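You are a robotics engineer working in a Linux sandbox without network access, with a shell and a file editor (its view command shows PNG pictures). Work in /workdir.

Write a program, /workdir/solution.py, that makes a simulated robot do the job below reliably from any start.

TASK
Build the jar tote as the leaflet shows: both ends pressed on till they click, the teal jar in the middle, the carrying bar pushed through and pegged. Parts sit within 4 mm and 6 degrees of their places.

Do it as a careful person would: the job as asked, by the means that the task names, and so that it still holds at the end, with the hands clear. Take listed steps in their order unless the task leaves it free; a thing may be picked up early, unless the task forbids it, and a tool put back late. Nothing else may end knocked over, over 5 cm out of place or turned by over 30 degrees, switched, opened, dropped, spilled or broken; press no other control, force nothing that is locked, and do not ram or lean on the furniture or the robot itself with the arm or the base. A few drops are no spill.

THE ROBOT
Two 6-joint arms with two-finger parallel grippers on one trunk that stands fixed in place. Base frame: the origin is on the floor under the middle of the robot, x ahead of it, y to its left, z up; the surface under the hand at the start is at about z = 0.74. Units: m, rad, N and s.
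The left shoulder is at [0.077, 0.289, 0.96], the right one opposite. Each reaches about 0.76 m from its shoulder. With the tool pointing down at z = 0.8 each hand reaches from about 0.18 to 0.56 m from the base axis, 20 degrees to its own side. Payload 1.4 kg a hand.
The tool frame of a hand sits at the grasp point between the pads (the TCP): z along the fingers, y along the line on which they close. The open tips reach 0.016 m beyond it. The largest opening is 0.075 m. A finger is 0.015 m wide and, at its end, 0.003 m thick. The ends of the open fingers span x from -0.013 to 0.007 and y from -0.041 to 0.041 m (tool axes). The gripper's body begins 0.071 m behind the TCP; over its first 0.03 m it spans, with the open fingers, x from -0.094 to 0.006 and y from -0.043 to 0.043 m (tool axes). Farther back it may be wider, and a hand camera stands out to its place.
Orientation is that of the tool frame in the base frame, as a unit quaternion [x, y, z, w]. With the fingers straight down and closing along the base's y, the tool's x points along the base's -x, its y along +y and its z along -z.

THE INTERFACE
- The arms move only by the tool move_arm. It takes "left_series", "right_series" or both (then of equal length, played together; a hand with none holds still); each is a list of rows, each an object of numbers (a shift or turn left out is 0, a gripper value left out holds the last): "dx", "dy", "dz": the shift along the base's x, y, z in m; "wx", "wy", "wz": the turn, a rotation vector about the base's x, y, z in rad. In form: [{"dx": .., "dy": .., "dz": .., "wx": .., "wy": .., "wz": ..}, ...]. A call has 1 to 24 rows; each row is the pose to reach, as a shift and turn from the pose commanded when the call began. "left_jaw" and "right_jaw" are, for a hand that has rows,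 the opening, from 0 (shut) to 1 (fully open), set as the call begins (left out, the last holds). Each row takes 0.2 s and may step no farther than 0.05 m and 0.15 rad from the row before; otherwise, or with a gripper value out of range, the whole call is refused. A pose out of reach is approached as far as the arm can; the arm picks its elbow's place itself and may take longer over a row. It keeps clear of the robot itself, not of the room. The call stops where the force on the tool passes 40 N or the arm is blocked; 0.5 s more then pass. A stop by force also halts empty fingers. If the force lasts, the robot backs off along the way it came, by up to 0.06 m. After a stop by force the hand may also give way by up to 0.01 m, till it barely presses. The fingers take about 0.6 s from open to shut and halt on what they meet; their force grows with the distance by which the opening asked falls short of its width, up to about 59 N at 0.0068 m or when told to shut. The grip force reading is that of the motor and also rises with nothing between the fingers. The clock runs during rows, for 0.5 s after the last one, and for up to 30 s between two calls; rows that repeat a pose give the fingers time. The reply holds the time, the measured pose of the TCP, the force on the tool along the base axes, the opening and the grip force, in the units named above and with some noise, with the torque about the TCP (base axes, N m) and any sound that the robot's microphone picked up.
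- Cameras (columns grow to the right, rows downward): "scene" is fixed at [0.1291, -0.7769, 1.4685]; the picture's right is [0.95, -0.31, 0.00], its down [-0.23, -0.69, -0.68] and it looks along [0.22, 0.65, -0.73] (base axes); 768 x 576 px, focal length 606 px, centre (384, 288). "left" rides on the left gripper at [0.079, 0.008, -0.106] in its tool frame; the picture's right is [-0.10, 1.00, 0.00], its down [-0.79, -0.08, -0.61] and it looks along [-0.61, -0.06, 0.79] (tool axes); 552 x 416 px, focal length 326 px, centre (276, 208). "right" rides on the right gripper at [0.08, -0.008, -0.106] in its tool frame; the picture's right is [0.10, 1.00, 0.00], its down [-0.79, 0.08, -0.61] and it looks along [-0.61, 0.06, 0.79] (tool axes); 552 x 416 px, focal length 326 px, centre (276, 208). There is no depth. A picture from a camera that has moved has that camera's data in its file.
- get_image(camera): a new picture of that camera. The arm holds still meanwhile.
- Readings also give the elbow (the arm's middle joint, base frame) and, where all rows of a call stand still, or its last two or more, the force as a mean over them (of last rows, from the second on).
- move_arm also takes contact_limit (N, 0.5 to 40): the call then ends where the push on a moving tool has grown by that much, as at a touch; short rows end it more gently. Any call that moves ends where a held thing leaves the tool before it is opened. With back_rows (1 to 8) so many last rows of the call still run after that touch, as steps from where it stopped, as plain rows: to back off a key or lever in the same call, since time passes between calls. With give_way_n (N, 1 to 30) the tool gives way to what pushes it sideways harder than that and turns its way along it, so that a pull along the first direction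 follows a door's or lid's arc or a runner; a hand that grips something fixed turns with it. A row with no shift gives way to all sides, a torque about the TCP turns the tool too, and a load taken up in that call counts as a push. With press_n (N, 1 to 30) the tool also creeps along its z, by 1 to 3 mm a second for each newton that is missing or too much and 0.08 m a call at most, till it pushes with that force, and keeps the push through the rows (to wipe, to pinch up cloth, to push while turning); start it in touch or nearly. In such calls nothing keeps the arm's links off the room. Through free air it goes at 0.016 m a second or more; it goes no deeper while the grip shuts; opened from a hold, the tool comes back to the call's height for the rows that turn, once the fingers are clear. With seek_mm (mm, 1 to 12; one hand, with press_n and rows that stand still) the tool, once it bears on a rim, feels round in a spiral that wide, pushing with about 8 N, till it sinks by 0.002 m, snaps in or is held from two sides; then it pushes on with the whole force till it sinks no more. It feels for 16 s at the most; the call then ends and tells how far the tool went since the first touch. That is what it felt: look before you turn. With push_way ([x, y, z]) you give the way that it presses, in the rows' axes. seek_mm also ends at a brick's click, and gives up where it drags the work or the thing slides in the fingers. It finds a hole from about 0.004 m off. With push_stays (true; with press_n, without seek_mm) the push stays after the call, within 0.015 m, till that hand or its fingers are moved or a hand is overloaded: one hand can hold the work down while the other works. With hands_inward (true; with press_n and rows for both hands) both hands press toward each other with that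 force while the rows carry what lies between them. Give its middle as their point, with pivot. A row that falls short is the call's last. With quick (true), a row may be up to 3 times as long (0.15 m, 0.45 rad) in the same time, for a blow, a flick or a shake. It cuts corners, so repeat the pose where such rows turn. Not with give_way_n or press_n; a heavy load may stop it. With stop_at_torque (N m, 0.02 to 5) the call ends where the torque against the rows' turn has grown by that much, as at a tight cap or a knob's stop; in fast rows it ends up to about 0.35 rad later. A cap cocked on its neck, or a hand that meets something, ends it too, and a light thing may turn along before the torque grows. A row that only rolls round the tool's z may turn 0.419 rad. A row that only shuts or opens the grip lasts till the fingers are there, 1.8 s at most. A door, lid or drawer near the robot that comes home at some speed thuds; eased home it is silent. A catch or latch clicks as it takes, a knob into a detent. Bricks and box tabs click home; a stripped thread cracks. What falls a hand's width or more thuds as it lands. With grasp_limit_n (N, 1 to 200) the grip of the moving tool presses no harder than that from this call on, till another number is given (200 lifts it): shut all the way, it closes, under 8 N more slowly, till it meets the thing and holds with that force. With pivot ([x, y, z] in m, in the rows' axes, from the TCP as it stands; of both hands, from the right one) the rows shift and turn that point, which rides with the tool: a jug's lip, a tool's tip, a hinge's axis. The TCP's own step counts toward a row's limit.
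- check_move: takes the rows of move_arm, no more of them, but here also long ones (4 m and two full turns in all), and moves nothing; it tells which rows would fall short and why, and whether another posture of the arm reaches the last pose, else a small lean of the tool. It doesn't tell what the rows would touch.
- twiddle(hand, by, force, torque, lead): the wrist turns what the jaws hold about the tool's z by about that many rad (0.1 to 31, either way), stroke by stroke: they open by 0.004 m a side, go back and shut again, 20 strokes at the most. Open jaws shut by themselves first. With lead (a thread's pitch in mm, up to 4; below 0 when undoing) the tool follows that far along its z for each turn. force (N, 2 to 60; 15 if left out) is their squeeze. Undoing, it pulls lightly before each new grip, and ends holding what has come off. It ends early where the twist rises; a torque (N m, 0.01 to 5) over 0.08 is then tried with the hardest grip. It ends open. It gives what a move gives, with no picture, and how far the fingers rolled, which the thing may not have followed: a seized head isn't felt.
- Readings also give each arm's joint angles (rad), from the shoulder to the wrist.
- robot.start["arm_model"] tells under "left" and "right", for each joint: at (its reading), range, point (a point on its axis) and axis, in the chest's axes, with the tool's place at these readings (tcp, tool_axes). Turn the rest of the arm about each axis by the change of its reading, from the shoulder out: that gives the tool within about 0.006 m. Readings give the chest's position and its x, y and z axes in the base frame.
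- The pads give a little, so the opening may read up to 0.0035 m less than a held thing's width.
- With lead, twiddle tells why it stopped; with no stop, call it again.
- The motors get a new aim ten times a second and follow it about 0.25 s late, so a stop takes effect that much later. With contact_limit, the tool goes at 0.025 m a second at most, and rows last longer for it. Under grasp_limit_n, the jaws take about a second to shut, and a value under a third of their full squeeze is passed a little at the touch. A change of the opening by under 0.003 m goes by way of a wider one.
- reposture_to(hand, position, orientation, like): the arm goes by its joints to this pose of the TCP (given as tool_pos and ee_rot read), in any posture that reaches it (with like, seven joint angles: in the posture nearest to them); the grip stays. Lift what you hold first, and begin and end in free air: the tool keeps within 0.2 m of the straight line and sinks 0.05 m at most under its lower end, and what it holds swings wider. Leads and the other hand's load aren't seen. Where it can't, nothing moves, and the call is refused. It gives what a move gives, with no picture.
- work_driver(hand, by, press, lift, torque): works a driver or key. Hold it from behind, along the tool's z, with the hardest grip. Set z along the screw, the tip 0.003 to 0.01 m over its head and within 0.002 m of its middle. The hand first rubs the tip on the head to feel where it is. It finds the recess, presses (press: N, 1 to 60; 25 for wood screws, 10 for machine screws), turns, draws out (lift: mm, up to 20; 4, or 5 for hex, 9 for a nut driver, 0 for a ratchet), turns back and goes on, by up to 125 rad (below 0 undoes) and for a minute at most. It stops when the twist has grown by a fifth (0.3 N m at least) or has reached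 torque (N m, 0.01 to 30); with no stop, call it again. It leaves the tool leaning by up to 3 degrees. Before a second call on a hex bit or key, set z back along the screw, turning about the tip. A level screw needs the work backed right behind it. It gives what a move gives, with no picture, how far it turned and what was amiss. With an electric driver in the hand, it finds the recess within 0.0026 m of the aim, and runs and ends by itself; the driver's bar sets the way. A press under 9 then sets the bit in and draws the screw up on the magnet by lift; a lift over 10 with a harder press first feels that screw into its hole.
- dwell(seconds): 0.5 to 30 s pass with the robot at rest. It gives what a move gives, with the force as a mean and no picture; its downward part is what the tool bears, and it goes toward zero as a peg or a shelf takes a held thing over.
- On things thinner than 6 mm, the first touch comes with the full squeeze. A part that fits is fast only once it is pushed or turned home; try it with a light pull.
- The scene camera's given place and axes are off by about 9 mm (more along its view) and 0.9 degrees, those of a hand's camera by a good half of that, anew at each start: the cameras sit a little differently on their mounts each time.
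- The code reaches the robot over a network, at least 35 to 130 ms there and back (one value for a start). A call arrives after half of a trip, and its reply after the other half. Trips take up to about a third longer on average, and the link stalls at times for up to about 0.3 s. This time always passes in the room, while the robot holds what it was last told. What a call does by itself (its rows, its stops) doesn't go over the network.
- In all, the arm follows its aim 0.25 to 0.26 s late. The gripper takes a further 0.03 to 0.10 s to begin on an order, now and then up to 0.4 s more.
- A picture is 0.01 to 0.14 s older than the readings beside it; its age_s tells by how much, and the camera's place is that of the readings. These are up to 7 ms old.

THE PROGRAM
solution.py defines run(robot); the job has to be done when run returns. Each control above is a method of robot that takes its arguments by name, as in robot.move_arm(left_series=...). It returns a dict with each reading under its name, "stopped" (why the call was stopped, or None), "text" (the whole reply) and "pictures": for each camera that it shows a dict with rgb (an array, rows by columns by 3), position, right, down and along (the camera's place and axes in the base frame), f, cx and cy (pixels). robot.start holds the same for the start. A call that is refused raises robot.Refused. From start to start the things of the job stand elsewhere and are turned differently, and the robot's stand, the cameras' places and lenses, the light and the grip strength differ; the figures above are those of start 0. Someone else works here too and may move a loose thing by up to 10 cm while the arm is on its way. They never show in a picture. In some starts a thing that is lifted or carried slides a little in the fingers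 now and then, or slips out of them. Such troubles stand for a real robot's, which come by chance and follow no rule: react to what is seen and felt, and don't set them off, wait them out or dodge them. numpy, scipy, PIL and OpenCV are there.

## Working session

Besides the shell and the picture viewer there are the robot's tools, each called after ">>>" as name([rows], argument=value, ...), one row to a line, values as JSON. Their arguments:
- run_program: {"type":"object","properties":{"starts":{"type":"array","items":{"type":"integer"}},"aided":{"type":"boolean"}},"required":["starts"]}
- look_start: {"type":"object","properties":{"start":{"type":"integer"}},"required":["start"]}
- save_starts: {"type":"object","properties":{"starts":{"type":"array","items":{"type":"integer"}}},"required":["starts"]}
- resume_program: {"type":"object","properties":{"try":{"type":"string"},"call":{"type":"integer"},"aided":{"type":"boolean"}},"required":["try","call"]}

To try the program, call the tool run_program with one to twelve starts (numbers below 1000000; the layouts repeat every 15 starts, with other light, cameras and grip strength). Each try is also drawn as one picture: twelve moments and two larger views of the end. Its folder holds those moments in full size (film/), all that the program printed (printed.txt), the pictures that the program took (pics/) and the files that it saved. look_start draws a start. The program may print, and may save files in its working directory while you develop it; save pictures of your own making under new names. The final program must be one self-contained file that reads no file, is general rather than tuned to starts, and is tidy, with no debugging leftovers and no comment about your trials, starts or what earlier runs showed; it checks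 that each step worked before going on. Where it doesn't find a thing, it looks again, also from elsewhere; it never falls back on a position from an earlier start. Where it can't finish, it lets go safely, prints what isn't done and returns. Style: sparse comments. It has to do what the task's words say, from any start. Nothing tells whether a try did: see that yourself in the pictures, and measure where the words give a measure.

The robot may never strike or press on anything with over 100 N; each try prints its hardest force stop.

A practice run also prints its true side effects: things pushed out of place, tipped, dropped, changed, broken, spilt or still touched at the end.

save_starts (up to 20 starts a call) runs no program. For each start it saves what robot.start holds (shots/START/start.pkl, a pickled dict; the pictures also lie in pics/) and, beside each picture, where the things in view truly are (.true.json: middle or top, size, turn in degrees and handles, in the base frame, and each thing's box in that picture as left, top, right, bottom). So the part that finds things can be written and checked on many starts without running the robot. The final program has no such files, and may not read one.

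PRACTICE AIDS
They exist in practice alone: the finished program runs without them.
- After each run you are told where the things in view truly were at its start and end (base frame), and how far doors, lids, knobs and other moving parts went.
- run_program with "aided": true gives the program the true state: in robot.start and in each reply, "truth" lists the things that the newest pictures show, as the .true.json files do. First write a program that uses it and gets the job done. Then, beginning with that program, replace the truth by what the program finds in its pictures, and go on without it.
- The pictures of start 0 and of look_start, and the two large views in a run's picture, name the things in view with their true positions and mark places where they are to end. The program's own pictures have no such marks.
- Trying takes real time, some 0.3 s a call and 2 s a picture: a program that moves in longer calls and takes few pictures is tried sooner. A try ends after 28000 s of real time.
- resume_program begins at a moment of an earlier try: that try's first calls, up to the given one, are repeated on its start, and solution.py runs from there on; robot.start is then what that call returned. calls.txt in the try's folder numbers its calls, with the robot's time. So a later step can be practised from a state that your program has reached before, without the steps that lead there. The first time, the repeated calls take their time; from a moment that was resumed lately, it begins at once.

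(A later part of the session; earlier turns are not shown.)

View /workdir/dev/m1.png

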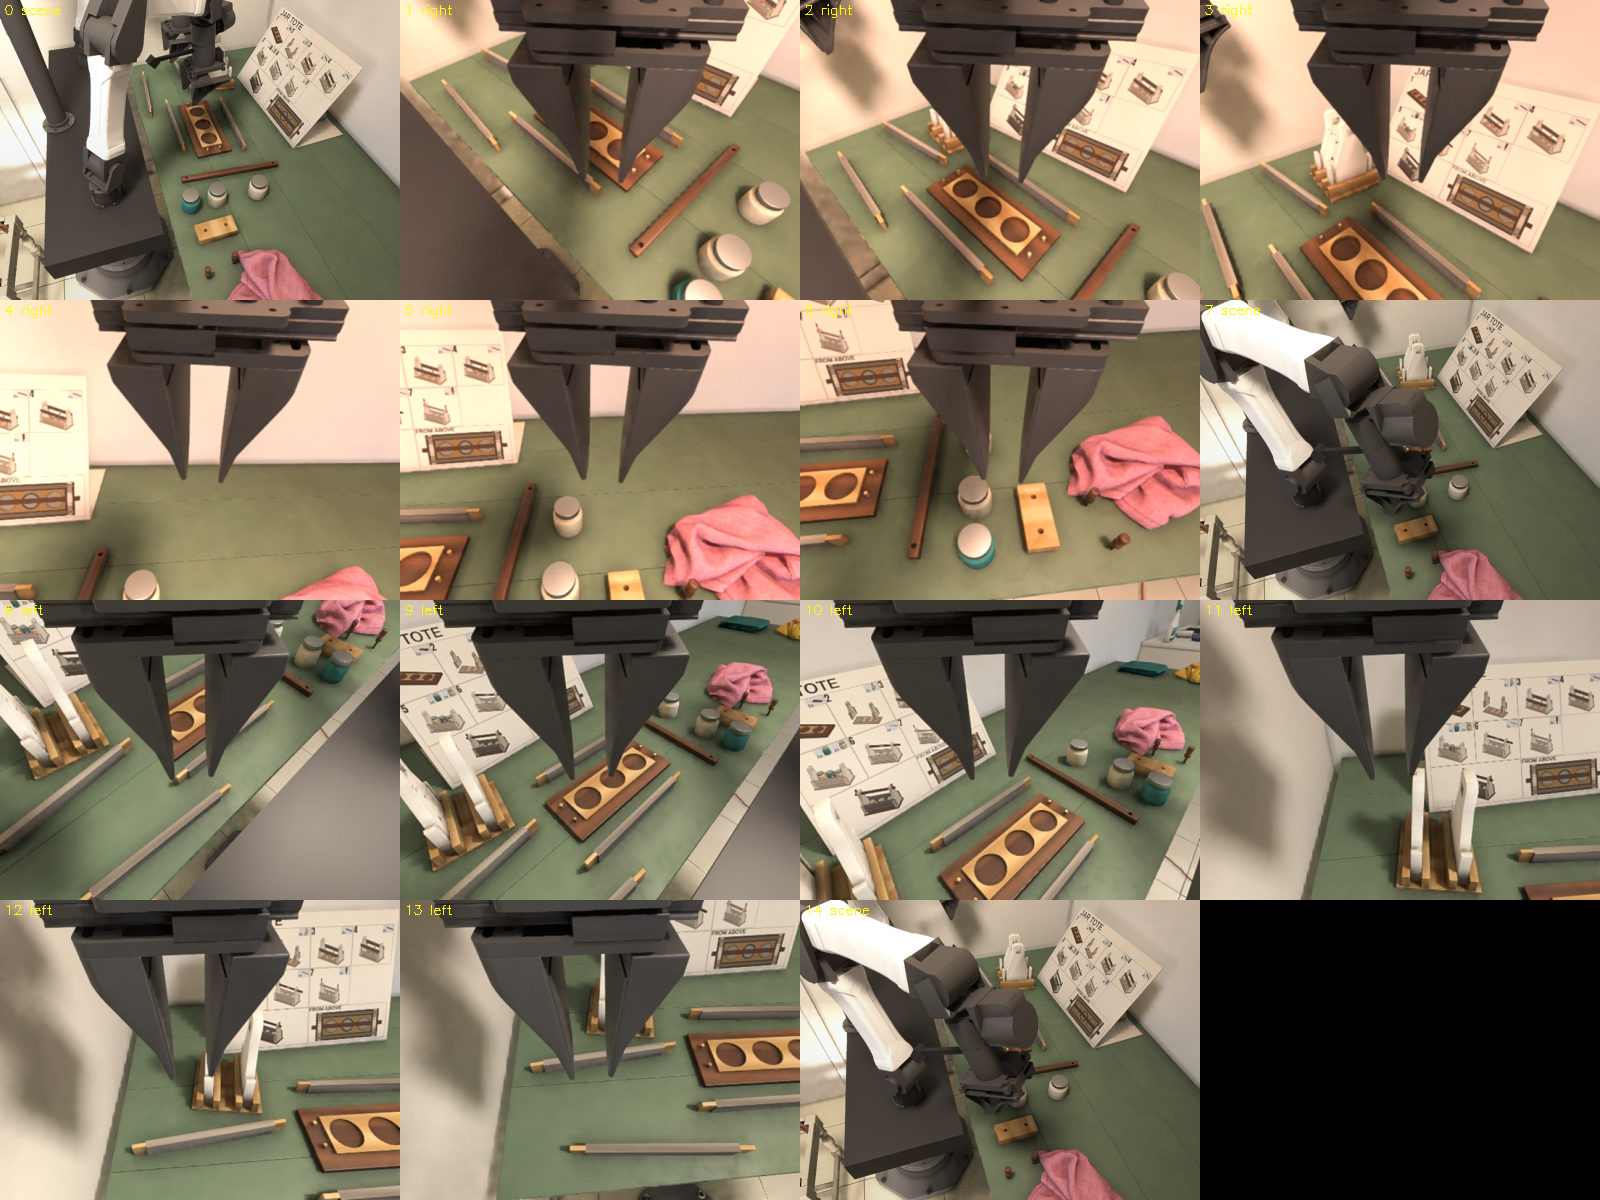

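>>> run_program(starts=[1,2,3,4,5,6,7,8,9,10,11,12], aided=true)

```text
start 1: the program ran to its end; ended at 44 s after 30 calls; force stops 0; side effects: none; picture: runs/012_start1/film.png
truly, at the start (base frame, m): tote floor middle [0.439, -0.076, 0.751], turned -82.0 degrees; turned peg middle [0.328, -0.275, 0.766], turned 73.0 degrees; turned peg middle [0.282, -0.466, 0.766], turned -100.0 degrees; side slat middle [0.576, -0.059, 0.754], turned -89.0 degrees; side slat middle [0.62, -0.039, 0.754], turned -92.0 degrees; side slat middle [0.294, 0.154, 0.754], turned 87.0 degrees; side slat middle [0.353, 0.271, 0.754], turned 94.0 degrees; painted jar middle [0.592, -0.336, 0.77], turned 25.0 degrees; painted jar middle [0.329, -0.33, 0.77], turned 2.0 degrees; painted jar middle [0.484, -0.337, 0.77], turned 36.0 degrees; carrying bar middle [0.463, -0.24, 0.748], turned 1.0 degrees; tote end middle [0.517, 0.255, 0.833], turned -53.0 degrees; tote end middle [0.559, 0.199, 0.833], turned -53.0 degrees; peg block middle [0.345, -0.405, 0.754], turned -90.0 degrees; small pink t-shirt middle [0.422, -0.606, 0.766]; slotted stand middle [0.538, 0.227, 0.758], turned -53.0 degrees
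truly, at the end (base frame, m): tote floor middle [0.439, -0.076, 0.751], turned -82.0 degrees; turned peg middle [0.328, -0.275, 0.766], turned 73.0 degrees; turned peg middle [0.282, -0.466, 0.766], turned -100.0 degrees; side slat middle [0.576, -0.059, 0.754], turned -89.0 degrees; side slat middle [0.62, -0.039, 0.754], turned -92.0 degrees; side slat middle [0.294, 0.154, 0.754], turned 87.0 degrees; side slat middle [0.353, 0.271, 0.754], turned 94.0 degrees; painted jar middle [0.592, -0.336, 0.77], turned 25.0 degrees; painted jar middle [0.329, -0.33, 0.77], turned 2.0 degrees; painted jar middle [0.484, -0.337, 0.77], turned 36.0 degrees; carrying bar middle [0.463, -0.24, 0.748], turned 1.0 degrees; tote end middle [0.517, 0.255, 0.833], turned -53.0 degrees; tote end middle [0.559, 0.199, 0.833], turned -53.0 degrees; peg block middle [0.345, -0.405, 0.754], turned -90.0 degrees; small pink t-shirt middle [0.422, -0.606, 0.766]; slotted stand middle [0.538, 0.227, 0.758], turned -53.0 degrees

start 2: the program ran to its end; ended at 43 s after 30 calls; force stops 0; side effects: none; picture: runs/012_start2/film.png
truly, at the start (base frame, m): tote floor middle [0.411, -0.065, 0.751], turned -98.0 degrees; turned peg middle [0.264, -0.322, 0.766], turned 137.0 degrees; turned peg middle [0.299, -0.486, 0.766], turned 41.0 degrees; side slat middle [0.526, -0.049, 0.754], turned -81.0 degrees; side slat middle [0.597, -0.046, 0.754], turned -86.0 degrees; side slat middle [0.279, 0.177, 0.754], turned -92.0 degrees; side slat middle [0.421, 0.22, 0.754], turned -83.0 degrees; painted jar middle [0.506, -0.341, 0.77], turned 32.0 degrees; painted jar middle [0.321, -0.298, 0.77], turned 6.0 degrees; painted jar middle [0.421, -0.304, 0.77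], turned -2.0 degrees; carrying bar middle [0.464, -0.24, 0.748], turned 0.0 degrees; tote end middle [0.53, 0.246, 0.833], turned -72.0 degrees; tote end middle [0.552, 0.179, 0.833], turned -72.0 degrees; peg block middle [0.345, -0.405, 0.754], turned -90.0 degrees; slotted stand middle [0.541, 0.213, 0.758], turned -72.0 degrees; small pink t-shirt middle [0.422, -0.606, 0.766]
truly, at the end (base frame, m): tote floor middle [0.411, -0.065, 0.751], turned -98.0 degrees; turned peg middle [0.264, -0.322, 0.766], turned 137.0 degrees; turned peg middle [0.299, -0.486, 0.766], turned 41.0 degrees; side slat middle [0.526, -0.049, 0.754], turned -81.0 degrees; side slat middle [0.597, -0.046, 0.754], turned -86.0 degrees; side slat middle [0.279, 0.177, 0.754], turned -92.0 degrees; side slat middle [0.421, 0.22, 0.754], turned -83.0 degrees; painted jar middle [0.506, -0.341, 0.77], turned 32.0 degrees; painted jar middle [0.321, -0.298, 0.77], turned 6.0 degrees; painted jar middle [0.421, -0.304, 0.77], turned -2.0 degrees; carrying bar middle [0.464, -0.24, 0.748], turned 0.0 degrees; tote end middle [0.53, 0.246, 0.833], turned -72.0 degrees; tote end middle [0.552, 0.179, 0.833], turned -72.0 degrees; peg block middle [0.345, -0.405, 0.754], turned -90.0 degrees; small pink t-shirt middle [0.422, -0.606, 0.766]; slotted stand middle [0.541, 0.213, 0.758], turned -72.0 degrees

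start 3: the program ran to its end; ended at 43 s after 30 calls; force stops 0; side effects: none; picture: runs/012_start3/film.png
truly, at the start (base frame, m): tote floor middle [0.454, -0.069, 0.751], turned -87.0 degrees; turned peg middle [0.329, -0.458, 0.766], turned 49.0 degrees; turned peg middle [0.348, -0.393, 0.772], turned 9.0 degrees; side slat middle [0.555, -0.078, 0.754], turned -86.0 degrees; side slat middle [0.599, -0.042, 0.754], turned -87.0 degrees; side slat middle [0.326, 0.135, 0.754], turned 102.0 degrees; side slat middle [0.532, 0.343, 0.754], turned -14.0 degrees; painted jar middle [0.561, -0.305, 0.77], turned 49.0 degrees; painted jar middle [0.331, -0.308, 0.77], turned -32.0 degrees; painted jar middle [0.445, -0.321, 0.77], turned 31.0 degrees; carrying bar middle [0.418, -0.243, 0.748], turned 1.0 degrees; tote end middle [0.555, 0.226, 0.833], turned -107.0 degrees; tote end middle [0.534, 0.16, 0.833], turned -107.0 degrees; peg block middle [0.322, -0.397, 0.754], turned -81.0 degrees; slotted stand middle [0.545, 0.193, 0.758], turned -107.0 degrees; leaflet middle [0.741, -0.157, 0.873], turned -87.0 degrees
truly, at the end (base frame, m): tote floor middle [0.454, -0.069, 0.751], turned -87.0 degrees; turned peg middle [0.329, -0.458, 0.766], turned 49.0 degrees; turned peg middle [0.348, -0.393, 0.772], turned 9.0 degrees; side slat middle [0.555, -0.078, 0.754], turned -86.0 degrees; side slat middle [0.599, -0.042, 0.754], turned -87.0 degrees; side slat middle [0.326, 0.135, 0.754], turned 102.0 degrees; side slat middle [0.532, 0.343, 0.754], turned -14.0 degrees; painted jar middle [0.561, -0.305, 0.77], turned 49.0 degrees; painted jar middle [0.331, -0.308, 0.77], turned -32.0 degrees; painted jar middle [0.445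, -0.321, 0.77], turned 31.0 degrees; carrying bar middle [0.418, -0.243, 0.748], turned 1.0 degrees; tote end middle [0.555, 0.226, 0.833], turned -107.0 degrees; tote end middle [0.534, 0.16, 0.833], turned -107.0 degrees; peg block middle [0.322, -0.397, 0.754], turned -81.0 degrees; small pink t-shirt middle [0.422, -0.606, 0.766]; slotted stand middle [0.545, 0.193, 0.758], turned -107.0 degrees

start 4: the program ran to its end; ended at 47 s after 30 calls; force stops 0; side effects: none; picture: runs/012_start4/film.png
truly, at the start (base frame, m): tote floor middle [0.384, 0.016, 0.751], turned -128.0 degrees; turned peg middle [0.266, -0.309, 0.766], turned 137.0 degrees; turned peg middle [0.273, -0.195, 0.766], turned 57.0 degrees; side slat middle [0.551, 0.039, 0.754], turned -83.0 degrees; side slat middle [0.596, 0.052, 0.754], turned -90.0 degrees; side slat middle [0.301, 0.316, 0.754], turned -82.0 degrees; side slat middle [0.417, 0.303, 0.754], turned -93.0 degrees; painted jar middle [0.51, -0.255, 0.77], turned -29.0 degrees; painted jar middle [0.327, -0.214, 0.77], turned -10.0 degrees; painted jar middle [0.406, -0.233, 0.77], turned -2.0 degrees; carrying bar middle [0.45, -0.146, 0.748], turned -1.0 degrees; tote end middle [0.521, 0.389, 0.833], turned -92.0 degrees; tote end middle [0.519, 0.319, 0.833], turned -92.0 degrees; peg block middle [0.345, -0.305, 0.754], turned -90.0 degrees; slotted stand middle [0.52, 0.354, 0.758], turned -92.0 degrees
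truly, at the end (base frame, m): tote floor middle [0.384, 0.016, 0.751], turned -128.0 degrees; turned peg middle [0.273, -0.195, 0.766], turned 57.0 degrees; side slat middle [0.551, 0.039, 0.754], turned -83.0 degrees; side slat middle [0.596, 0.052, 0.754], turned -90.0 degrees; side slat middle [0.301, 0.316, 0.754], turned -82.0 degrees; side slat middle [0.417, 0.303, 0.754], turned -93.0 degrees; painted jar middle [0.51, -0.255, 0.77], turned -29.0 degrees; painted jar middle [0.327, -0.214, 0.77], turned -10.0 degrees; painted jar middle [0.406, -0.233, 0.77], turned -2.0 degrees; carrying bar middle [0.45, -0.146, 0.748], turned -1.0 degrees; tote end middle [0.521, 0.389, 0.833], turned -92.0 degrees; tote end middle [0.519, 0.319, 0.833], turned -92.0 degrees; small pink t-shirt middle [0.422, -0.506, 0.766]; peg block middle [0.345, -0.305, 0.754], turned -90.0 degrees; slotted stand middle [0.52, 0.354, 0.758], turned -92.0 degrees

start 5: the program ran to its end; ended at 44 s after 30 calls; force stops 0; side effects: none; picture: runs/012_start5/film.png
truly, at the start (base frame, m): tote floor middle [0.443, 0.0, 0.751], turned 85.0 degrees; turned peg middle [0.26, -0.102, 0.766], turned -31.0 degrees; turned peg middle [0.326, -0.102, 0.766], turned -88.0 degrees; side slat middle [0.547, -0.019, 0.754], turned -91.0 degrees; side slat middle [0.593, 0.04, 0.754], turned -86.0 degrees; side slat middle [0.32, 0.291, 0.754], turned -90.0 degrees; side slat middle [0.354, 0.331, 0.754], turned 92.0 degrees; painted jar middle [0.517, -0.261, 0.77], turned 152.0 degrees; painted jar middle [0.317, -0.278, 0.77], turned 114.0 degrees; painted jar middle [0.43, -0.247, 0.77], turned -84.0 degrees; carrying bar middle [0.477, -0.174, 0.748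], turned -2.0 degrees; tote end middle [0.503, 0.318, 0.833], turned -102.0 degrees; tote end middle [0.488, 0.25, 0.833], turned -102.0 degrees; slotted stand middle [0.496, 0.284, 0.758], turned -102.0 degrees; peg block middle [0.345, -0.355, 0.754], turned -90.0 degrees; leaflet middle [0.743, 0.004, 0.873], turned -92.0 degrees
truly, at the end (base frame, m): tote floor middle [0.443, 0.0, 0.751], turned 85.0 degrees; turned peg middle [0.26, -0.102, 0.766], turned -31.0 degrees; side slat middle [0.547, -0.019, 0.754], turned -91.0 degrees; side slat middle [0.593, 0.04, 0.754], turned -86.0 degrees; side slat middle [0.32, 0.291, 0.754], turned -90.0 degrees; side slat middle [0.354, 0.331, 0.754], turned 92.0 degrees; painted jar middle [0.517, -0.261, 0.77], turned 152.0 degrees; painted jar middle [0.43, -0.247, 0.77], turned -84.0 degrees; carrying bar middle [0.477, -0.174, 0.748], turned -2.0 degrees; tote end middle [0.503, 0.318, 0.833], turned -102.0 degrees; tote end middle [0.488, 0.25, 0.833], turned -102.0 degrees; peg block middle [0.345, -0.355, 0.754], turned -90.0 degrees; slotted stand middle [0.496, 0.284, 0.758], turned -102.0 degrees; small pink t-shirt middle [0.422, -0.556, 0.766]

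start 6: the program ran to its end; ended at 43 s after 30 calls; force stops 0; side effects: none; picture: runs/012_start6/film.png
truly, at the start (base frame, m): tote floor middle [0.411, -0.039, 0.751], turned -88.0 degrees; turned peg middle [0.303, -0.434, 0.772], turned -88.0 degrees; turned peg middle [0.276, -0.116, 0.766], turned -175.0 degrees; side slat middle [0.515, -0.064, 0.754], turned -88.0 degrees; side slat middle [0.585, -0.037, 0.754], turned -94.0 degrees; side slat middle [0.292, 0.061, 0.754], turned -82.0 degrees; side slat middle [0.431, 0.275, 0.754], turned 103.0 degrees; painted jar middle [0.524, -0.344, 0.77], turned 28.0 degrees; painted jar middle [0.297, -0.328, 0.77], turned 0.0 degrees; painted jar middle [0.388, -0.311, 0.77], turned 3.0 degrees; carrying bar middle [0.436, -0.241, 0.748], turned 1.0 degrees; tote end middle [0.579, 0.259, 0.833], turned -102.0 degrees; tote end middle [0.564, 0.19, 0.833], turned -102.0 degrees; peg block middle [0.321, -0.41, 0.754], turned -103.0 degrees; slotted stand middle [0.572, 0.225, 0.758], turned -102.0 degrees
truly, at the end (base frame, m): tote floor middle [0.411, -0.039, 0.751], turned -88.0 degrees; turned peg middle [0.303, -0.434, 0.772], turned -88.0 degrees; turned peg middle [0.276, -0.116, 0.766], turned -175.0 degrees; side slat middle [0.515, -0.064, 0.754], turned -88.0 degrees; side slat middle [0.585, -0.037, 0.754], turned -94.0 degrees; side slat middle [0.292, 0.061, 0.754], turned -82.0 degrees; side slat middle [0.431, 0.275, 0.754], turned 103.0 degrees; painted jar middle [0.524, -0.344, 0.77], turned 28.0 degrees; painted jar middle [0.297, -0.328, 0.77], turned 0.0 degrees; painted jar middle [0.388, -0.311, 0.77], turned 3.0 degrees; carrying bar middle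 [0.436, -0.241, 0.748], turned 1.0 degrees; tote end middle [0.579, 0.259, 0.833], turned -102.0 degrees; tote end middle [0.564, 0.19, 0.833], turned -102.0 degrees; peg block middle [0.321, -0.41, 0.754], turned -103.0 degrees; small pink t-shirt middle [0.422, -0.606, 0.766]; slotted stand middle [0.572, 0.225, 0.758], turned -102.0 degrees

start 7: the program ran to its end; ended at 48 s after 30 calls; force stops 0; side effects: none; picture: runs/012_start7/film.png
truly, at the start (base frame, m): tote floor middle [0.368, 0.015, 0.751], turned -88.0 degrees; turned peg middle [0.39, -0.306, 0.766], turned 72.0 degrees; turned peg middle [0.213, -0.256, 0.766], turned 147.0 degrees; side slat middle [0.591, -0.016, 0.754], turned -82.0 degrees; side slat middle [0.527, 0.064, 0.754], turned -83.0 degrees; side slat middle [0.246, 0.156, 0.754], turned -94.0 degrees; side slat middle [0.305, 0.392, 0.754], turned 98.0 degrees; painted jar middle [0.535, -0.219, 0.77], turned 97.0 degrees; painted jar middle [0.28, -0.214, 0.77], turned -10.0 degrees; painted jar middle [0.444, -0.239, 0.77], turned -130.0 degrees; carrying bar middle [0.398, -0.147, 0.748], turned 0.0 degrees; tote end middle [0.427, 0.333, 0.833], turned -79.0 degrees; tote end middle [0.441, 0.264, 0.833], turned -79.0 degrees; slotted stand middle [0.434, 0.299, 0.758], turned -79.0 degrees; peg block middle [0.295, -0.305, 0.754], turned -90.0 degrees
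truly, at the end (base frame, m): tote floor middle [0.368, 0.015, 0.751], turned -88.0 degrees; turned peg middle [0.39, -0.306, 0.766], turned 72.0 degrees; turned peg middle [0.213, -0.256, 0.766], turned 147.0 degrees; side slat middle [0.591, -0.016, 0.754], turned -82.0 degrees; side slat middle [0.527, 0.064, 0.754], turned -83.0 degrees; side slat middle [0.246, 0.156, 0.754], turned -94.0 degrees; side slat middle [0.305, 0.392, 0.754], turned 98.0 degrees; painted jar middle [0.535, -0.219, 0.77], turned 97.0 degrees; carrying bar middle [0.398, -0.147, 0.748], turned 0.0 degrees; tote end middle [0.427, 0.333, 0.833], turned -79.0 degrees; tote end middle [0.441, 0.264, 0.833], turned -79.0 degrees; small pink t-shirt middle [0.372, -0.506, 0.766]; slotted stand middle [0.434, 0.299, 0.758], turned -79.0 degrees

start 8: the program ran to its end; ended at 43 s after 30 calls; force stops 0; side effects: none; picture: runs/012_start8/film.png
truly, at the start (base frame, m): tote floor middle [0.434, -0.069, 0.751], turned -87.0 degrees; turned peg middle [0.262, -0.386, 0.766], turned 23.0 degrees; turned peg middle [0.313, -0.175, 0.766], turned 57.0 degrees; side slat middle [0.542, -0.076, 0.754], turned 90.0 degrees; side slat middle [0.605, -0.067, 0.754], turned -87.0 degrees; side slat middle [0.276, 0.215, 0.754], turned -89.0 degrees; side slat middle [0.5, 0.33, 0.754], turned -177.0 degrees; painted jar middle [0.508, -0.329, 0.77], turned 102.0 degrees; painted jar middle [0.285, -0.311, 0.77], turned -35.0 degrees; painted jar middle [0.37, -0.313, 0.77], turned -27.0 degrees; carrying bar middle [0.45, -0.245, 0.748], turned 0.0 degrees; tote end middle [0.531, 0.201, 0.833], turned -106.0 degrees; tote end middle [0.512, 0.134, 0.833],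 turned -106.0 degrees; slotted stand middle [0.521, 0.168, 0.758], turned -106.0 degrees; peg block middle [0.345, -0.405, 0.754], turned -90.0 degrees
truly, at the end (base frame, m): tote floor middle [0.434, -0.069, 0.751], turned -87.0 degrees; turned peg middle [0.313, -0.175, 0.766], turned 57.0 degrees; side slat middle [0.542, -0.076, 0.754], turned 90.0 degrees; side slat middle [0.605, -0.067, 0.754], turned -87.0 degrees; side slat middle [0.276, 0.215, 0.754], turned -89.0 degrees; side slat middle [0.5, 0.33, 0.754], turned -177.0 degrees; painted jar middle [0.508, -0.329, 0.77], turned 102.0 degrees; painted jar middle [0.37, -0.313, 0.77], turned -27.0 degrees; carrying bar middle [0.45, -0.245, 0.748], turned 0.0 degrees; tote end middle [0.531, 0.201, 0.833], turned -106.0 degrees; tote end middle [0.512, 0.134, 0.833], turned -106.0 degrees; peg block middle [0.345, -0.405, 0.754], turned -90.0 degrees; small pink t-shirt middle [0.422, -0.606, 0.766]; slotted stand middle [0.521, 0.168, 0.758], turned -106.0 degrees

start 9: the program ran to its end; ended at 45 s after 30 calls; force stops 0; side effects: none; picture: runs/012_start9/film.png
truly, at the start (base frame, m): tote floor middle [0.425, -0.077, 0.751], turned -125.0 degrees; turned peg middle [0.326, -0.49, 0.766], turned 66.0 degrees; turned peg middle [0.485, -0.491, 0.766], turned -12.0 degrees; side slat middle [0.514, 0.097, 0.754], turned 3.0 degrees; side slat middle [0.595, -0.083, 0.754], turned -80.0 degrees; side slat middle [0.404, 0.278, 0.754], turned 83.0 degrees; side slat middle [0.324, 0.222, 0.754], turned -94.0 degrees; painted jar middle [0.562, -0.339, 0.77], turned 12.0 degrees; painted jar middle [0.333, -0.335, 0.77], turned 10.0 degrees; painted jar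 middle [0.453, -0.31, 0.77], turned 18.0 degrees; carrying bar middle [0.454, -0.244, 0.748], turned -1.0 degrees; tote end middle [0.535, 0.275, 0.833], turned -69.0 degrees; tote end middle [0.56, 0.209, 0.833], turned -69.0 degrees; peg block middle [0.345, -0.405, 0.754], turned -90.0 degrees; small pink t-shirt middle [0.422, -0.606, 0.766]; slotted stand middle [0.547, 0.242, 0.758], turned -69.0 degrees
truly, at the end (base frame, m): tote floor middle [0.425, -0.077, 0.751], turned -125.0 degrees; turned peg middle [0.326, -0.49, 0.766], turned 66.0 degrees; turned peg middle [0.485, -0.491, 0.766], turned -12.0 degrees; side slat middle [0.514, 0.097, 0.754], turned 3.0 degrees; side slat middle [0.595, -0.083, 0.754], turned -80.0 degrees; side slat middle [0.404, 0.278, 0.754], turned 83.0 degrees; side slat middle [0.324, 0.222, 0.754], turned -94.0 degrees; painted jar middle [0.562, -0.339, 0.77], turned 12.0 degrees; painted jar middle [0.333, -0.335, 0.77], turned 10.0 degrees; painted jar middle [0.453, -0.31, 0.77], turned 18.0 degrees; carrying bar middle [0.454, -0.244, 0.748], turned -1.0 degrees; tote end middle [0.535, 0.275, 0.833], turned -69.0 degrees; tote end middle [0.56, 0.209, 0.833], turned -69.0 degrees; peg block middle [0.345, -0.405, 0.754], turned -90.0 degrees; small pink t-shirt middle [0.422, -0.606, 0.766]; slotted stand middle [0.547, 0.242, 0.758], turned -69.0 degrees

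start 10: the program ran to its end; ended at 44 s after 30 calls; force stops 0; side effects: none; picture: runs/012_start10/film.png
truly, at the start (base frame, m): tote floor middle [0.422, -0.079, 0.751], turned -91.0 degrees; turned peg middle [0.296, -0.146, 0.766], turned 76.0 degrees; turned peg middle [0.299, -0.476, 0.766], turned -126.0 degrees; side slat middle [0.552, -0.05, 0.754], turned 93.0 degrees; side slat middle [0.616, -0.087, 0.754], turned -95.0 degrees; side slat middle [0.287, 0.134, 0.754], turned -93.0 degrees; side slat middle [0.354, 0.225, 0.754], turned -87.0 degrees; painted jar middle [0.57, -0.322, 0.77], turned 25.0 degrees; painted jar middle [0.34, -0.313, 0.77], turned 63.0 degrees; painted jar middle [0.452, -0.367, 0.77], turned -31.0 degrees; carrying bar middle [0.505, -0.246, 0.748], turned 1.0 degrees; tote end middle [0.524, 0.238, 0.833], turned -62.0 degrees; tote end middle [0.557, 0.176, 0.833], turned -62.0 degrees; slotted stand middle [0.54, 0.207, 0.758], turned -62.0 degrees; peg block middle [0.345, -0.405, 0.754], turned -90.0 degrees
truly, at the end (base frame, m): tote floor middle [0.422, -0.079, 0.751], turned -91.0 degrees; turned peg middle [0.296, -0.146, 0.766], turned 76.0 degrees; turned peg middle [0.299, -0.476, 0.766], turned -126.0 degrees; side slat middle [0.552, -0.05, 0.754], turned 93.0 degrees; side slat middle [0.616, -0.087, 0.754], turned -95.0 degrees; side slat middle [0.287, 0.134, 0.754], turned -93.0 degrees; side slat middle [0.354, 0.225, 0.754], turned -87.0 degrees; painted jar middle [0.57, -0.322, 0.77], turned 25.0 degrees; painted jar middle [0.34, -0.313, 0.77], turned 63.0 degrees; painted jar middle [0.452, -0.367, 0.77], turned -31.0 degrees; carrying bar middle [0.505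, -0.246, 0.748], turned 1.0 degrees; tote end middle [0.524, 0.238, 0.833], turned -62.0 degrees; peg block middle [0.345, -0.405, 0.754], turned -90.0 degrees; small pink t-shirt middle [0.422, -0.606, 0.766]; slotted stand middle [0.54, 0.207, 0.758], turned -62.0 degrees

start 11: the program ran to its end; ended at 46 s after 30 calls; force stops 0; side effects: none; picture: runs/012_start11/film.png
truly, at the start (base frame, m): tote floor middle [0.401, 0.033, 0.751], turned -97.0 degrees; turned peg middle [0.248, -0.145, 0.766], turned 28.0 degrees; turned peg middle [0.233, -0.411, 0.766], turned 166.0 degrees; side slat middle [0.414, -0.141, 0.754], turned 0.0 degrees; side slat middle [0.562, 0.055, 0.754], turned -79.0 degrees; side slat middle [0.382, 0.306, 0.754], turned 111.0 degrees; side slat middle [0.253, 0.121, 0.754], turned -85.0 degrees; painted jar middle [0.44, -0.263, 0.77], turned -113.0 degrees; painted jar middle [0.249, -0.286, 0.77], turned 173.0 degrees; painted jar middle [0.347, -0.263, 0.77], turned -135.0 degrees; carrying bar middle [0.4, -0.195, 0.748], turned 0.0 degrees; tote end middle [0.518, 0.308, 0.833], turned -84.0 degrees; tote end middle [0.525, 0.238, 0.833], turned -84.0 degrees; peg block middle [0.295, -0.355, 0.754], turned -90.0 degrees; slotted stand middle [0.521, 0.273, 0.758], turned -84.0 degrees; leaflet middle [0.713, -0.032, 0.873], turned -91.0 degrees
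truly, at the end (base frame, m): tote floor middle [0.401, 0.033, 0.751], turned -97.0 degrees; turned peg middle [0.248, -0.145, 0.766], turned 28.0 degrees; turned peg middle [0.233, -0.411, 0.766], turned 166.0 degrees; side slat middle [0.414, -0.141, 0.754], turned 0.0 degrees; side slat middle [0.562, 0.055, 0.754], turned -79.0 degrees; side slat middle [0.382, 0.306, 0.754], turned 111.0 degrees; side slat middle [0.253, 0.121, 0.754], turned -85.0 degrees; painted jar middle [0.44, -0.263, 0.77], turned -113.0 degrees; painted jar middle [0.249, -0.286, 0.77], turned 173.0 degrees; carrying bar middle [0.4, -0.195, 0.748], turned 0.0 degrees; tote end middle [0.518, 0.308, 0.833], turned -84.0 degrees; tote end middle [0.525, 0.238, 0.833], turned -84.0 degrees; peg block middle [0.295, -0.355, 0.754], turned -90.0 degrees; small pink t-shirt middle [0.372, -0.556, 0.766]; slotted stand middle [0.521, 0.273, 0.758], turned -84.0 degrees

start 12: the program ran to its end; ended at 46 s after 30 calls; force stops 0; side effects: none; picture: runs/012_start12/film.png
truly, at the start (base frame, m): tote floor middle [0.319, 0.024, 0.751], turned -113.0 degrees; turned peg middle [0.283, -0.411, 0.766], turned 26.0 degrees; turned peg middle [0.278, -0.313, 0.766], turned -93.0 degrees; side slat middle [0.476, 0.023, 0.754], turned -79.0 degrees; side slat middle [0.586, 0.013, 0.754], turned -89.0 degrees; side slat middle [0.27, 0.322, 0.754], turned 87.0 degrees; side slat middle [0.456, 0.37, 0.754], turned -180.0 degrees; painted jar middle [0.49, -0.283, 0.77], turned -35.0 degrees; painted jar middle [0.283, -0.261, 0.77], turned -168.0 degrees; painted jar middle [0.374, -0.267, 0.77], turned -22.0 degrees; carrying bar middle [0.376, -0.147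, 0.748], turned -2.0 degrees; tote end middle [0.411, 0.289, 0.833], turned -88.0 degrees; tote end middle [0.414, 0.219, 0.833], turned -88.0 degrees; slotted stand middle [0.413, 0.254, 0.758], turned -88.0 degrees; peg block middle [0.295, -0.355, 0.754], turned -90.0 degrees; leaflet middle [0.711, -0.024, 0.873], turned -89.0 degrees
truly, at the end (base frame, m): tote floor middle [0.319, 0.024, 0.751], turned -113.0 degrees; turned peg middle [0.283, -0.411, 0.766], turned 26.0 degrees; turned peg middle [0.278, -0.313, 0.766], turned -93.0 degrees; side slat middle [0.476, 0.023, 0.754], turned -79.0 degrees; side slat middle [0.586, 0.013, 0.754], turned -89.0 degrees; side slat middle [0.27, 0.322, 0.754], turned 87.0 degrees; side slat middle [0.456, 0.37, 0.754], turned -180.0 degrees; painted jar middle [0.49, -0.283, 0.77], turned -35.0 degrees; painted jar middle [0.283, -0.261, 0.77], turned -168.0 degrees; painted jar middle [0.374, -0.267, 0.77], turned -22.0 degrees; carrying bar middle [0.376, -0.147, 0.748], turned -2.0 degrees; tote end middle [0.411, 0.289, 0.833], turned -88.0 degrees; tote end middle [0.414, 0.219, 0.833], turned -88.0 degrees; slotted stand middle [0.413, 0.254, 0.758], turned -88.0 degrees; peg block middle [0.295, -0.355, 0.754], turned -90.0 degrees; small pink t-shirt middle [0.372, -0.556, 0.766]
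```

>>> run_program(starts=[13,14], aided=true)

```text
start 13: the program ran to its end; ended at 45 s after 30 calls; force stops 0; side effects: none; picture: runs/013_start13/film.png
truly, at the start (base frame, m): tote floor middle [0.414, -0.052, 0.751], turned -96.0 degrees; turned peg middle [0.318, -0.104, 0.766], turned 61.0 degrees; turned peg middle [0.269, -0.244, 0.766], turned -54.0 degrees; side slat middle [0.512, -0.026, 0.754], turned 93.0 degrees; side slat middle [0.594, 0.042, 0.754], turned -80.0 degrees; side slat middle [0.311, 0.169, 0.754], turned 93.0 degrees; side slat middle [0.367, 0.233, 0.754], turned -85.0 degrees; painted jar middle [0.524, -0.309, 0.77], turned 27.0 degrees; painted jar middle [0.32, -0.307, 0.77], turned 12.0 degrees; painted jar middle [0.417, -0.315, 0.77], turned 2.0 degrees; carrying bar middle [0.461, -0.239, 0.748], turned -4.0 degrees; tote end middle [0.48, 0.252, 0.833], turned -96.0 degrees; tote end middle [0.473, 0.182, 0.833], turned -96.0 degrees; slotted stand middle [0.477, 0.217, 0.758], turned -96.0 degrees; peg block middle [0.345, -0.405, 0.754], turned -90.0 degrees
truly, at the end (base frame, m): tote floor middle [0.414, -0.052, 0.751], turned -96.0 degrees; turned peg middle [0.269, -0.244, 0.766], turned -54.0 degrees; side slat middle [0.512, -0.026, 0.754], turned 93.0 degrees; side slat middle [0.594, 0.042, 0.754], turned -80.0 degrees; side slat middle [0.311, 0.169, 0.754], turned 93.0 degrees; side slat middle [0.367, 0.233, 0.754], turned -85.0 degrees; painted jar middle [0.524, -0.309, 0.77], turned 27.0 degrees; painted jar middle [0.32, -0.307, 0.77], turned 12.0 degrees; painted jar middle [0.417, -0.315, 0.77], turned 2.0 degrees; carrying bar middle [0.461, -0.239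, 0.748], turned -4.0 degrees; tote end middle [0.48, 0.252, 0.833], turned -96.0 degrees; tote end middle [0.473, 0.182, 0.833], turned -96.0 degrees; peg block middle [0.345, -0.405, 0.754], turned -90.0 degrees; slotted stand middle [0.477, 0.217, 0.758], turned -96.0 degrees; small pink t-shirt middle [0.422, -0.606, 0.766]

start 14: the program ran to its end; ended at 42 s after 30 calls; force stops 0; side effects: none; picture: runs/013_start14/film.png
truly, at the start (base frame, m): tote floor middle [0.422, -0.08, 0.751], turned -90.0 degrees; turned peg middle [0.35, -0.337, 0.766], turned 25.0 degrees; turned peg middle [0.399, -0.284, 0.766], turned 71.0 degrees; side slat middle [0.304, -0.05, 0.754], turned 91.0 degrees; side slat middle [0.522, -0.068, 0.754], turned -82.0 degrees; side slat middle [0.302, 0.252, 0.754], turned -94.0 degrees; side slat middle [0.443, 0.25, 0.754], turned 100.0 degrees; painted jar middle [0.544, -0.342, 0.77], turned 20.0 degrees; painted jar middle [0.296, -0.294, 0.77], turned -91.0 degrees; painted jar middle [0.462, -0.36, 0.77], turned -34.0 degrees; carrying bar middle [0.45, -0.245, 0.748], turned 0.0 degrees; tote end middle [0.567, 0.265, 0.833], turned -86.0 degrees; tote end middle [0.572, 0.195, 0.833], turned -86.0 degrees; peg block middle [0.345, -0.405, 0.754], turned -90.0 degrees; slotted stand middle [0.57, 0.23, 0.758], turned -86.0 degrees; leaflet middle [0.714, -0.1, 0.873], turned -89.0 degrees
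truly, at the end (base frame, m): tote floor middle [0.422, -0.08, 0.751], turned -90.0 degrees; turned peg middle [0.35, -0.337, 0.766], turned 25.0 degrees; turned peg middle [0.399, -0.284, 0.766], turned 71.0 degrees; side slat middle [0.304, -0.05, 0.754], turned 91.0 degrees; side slat middle [0.522, -0.068, 0.754], turned -82.0 degrees; side slat middle [0.302, 0.252, 0.754], turned -94.0 degrees; side slat middle [0.443, 0.25, 0.754], turned 100.0 degrees; painted jar middle [0.544, -0.342, 0.77], turned 20.0 degrees; painted jar middle [0.296, -0.294, 0.77], turned -91.0 degrees; painted jar middle [0.462, -0.36, 0.77], turned -34.0 degrees; carrying bar middle [0.45, -0.245, 0.748], turned 0.0 degrees; tote end middle [0.567, 0.265, 0.833], turned -86.0 degrees; tote end middle [0.572, 0.195, 0.833], turned -86.0 degrees; peg block middle [0.345, -0.405, 0.754], turned -90.0 degrees; small pink t-shirt middle [0.422, -0.606, 0.766]; slotted stand middle [0.57, 0.23, 0.758], turned -86.0 degrees
```

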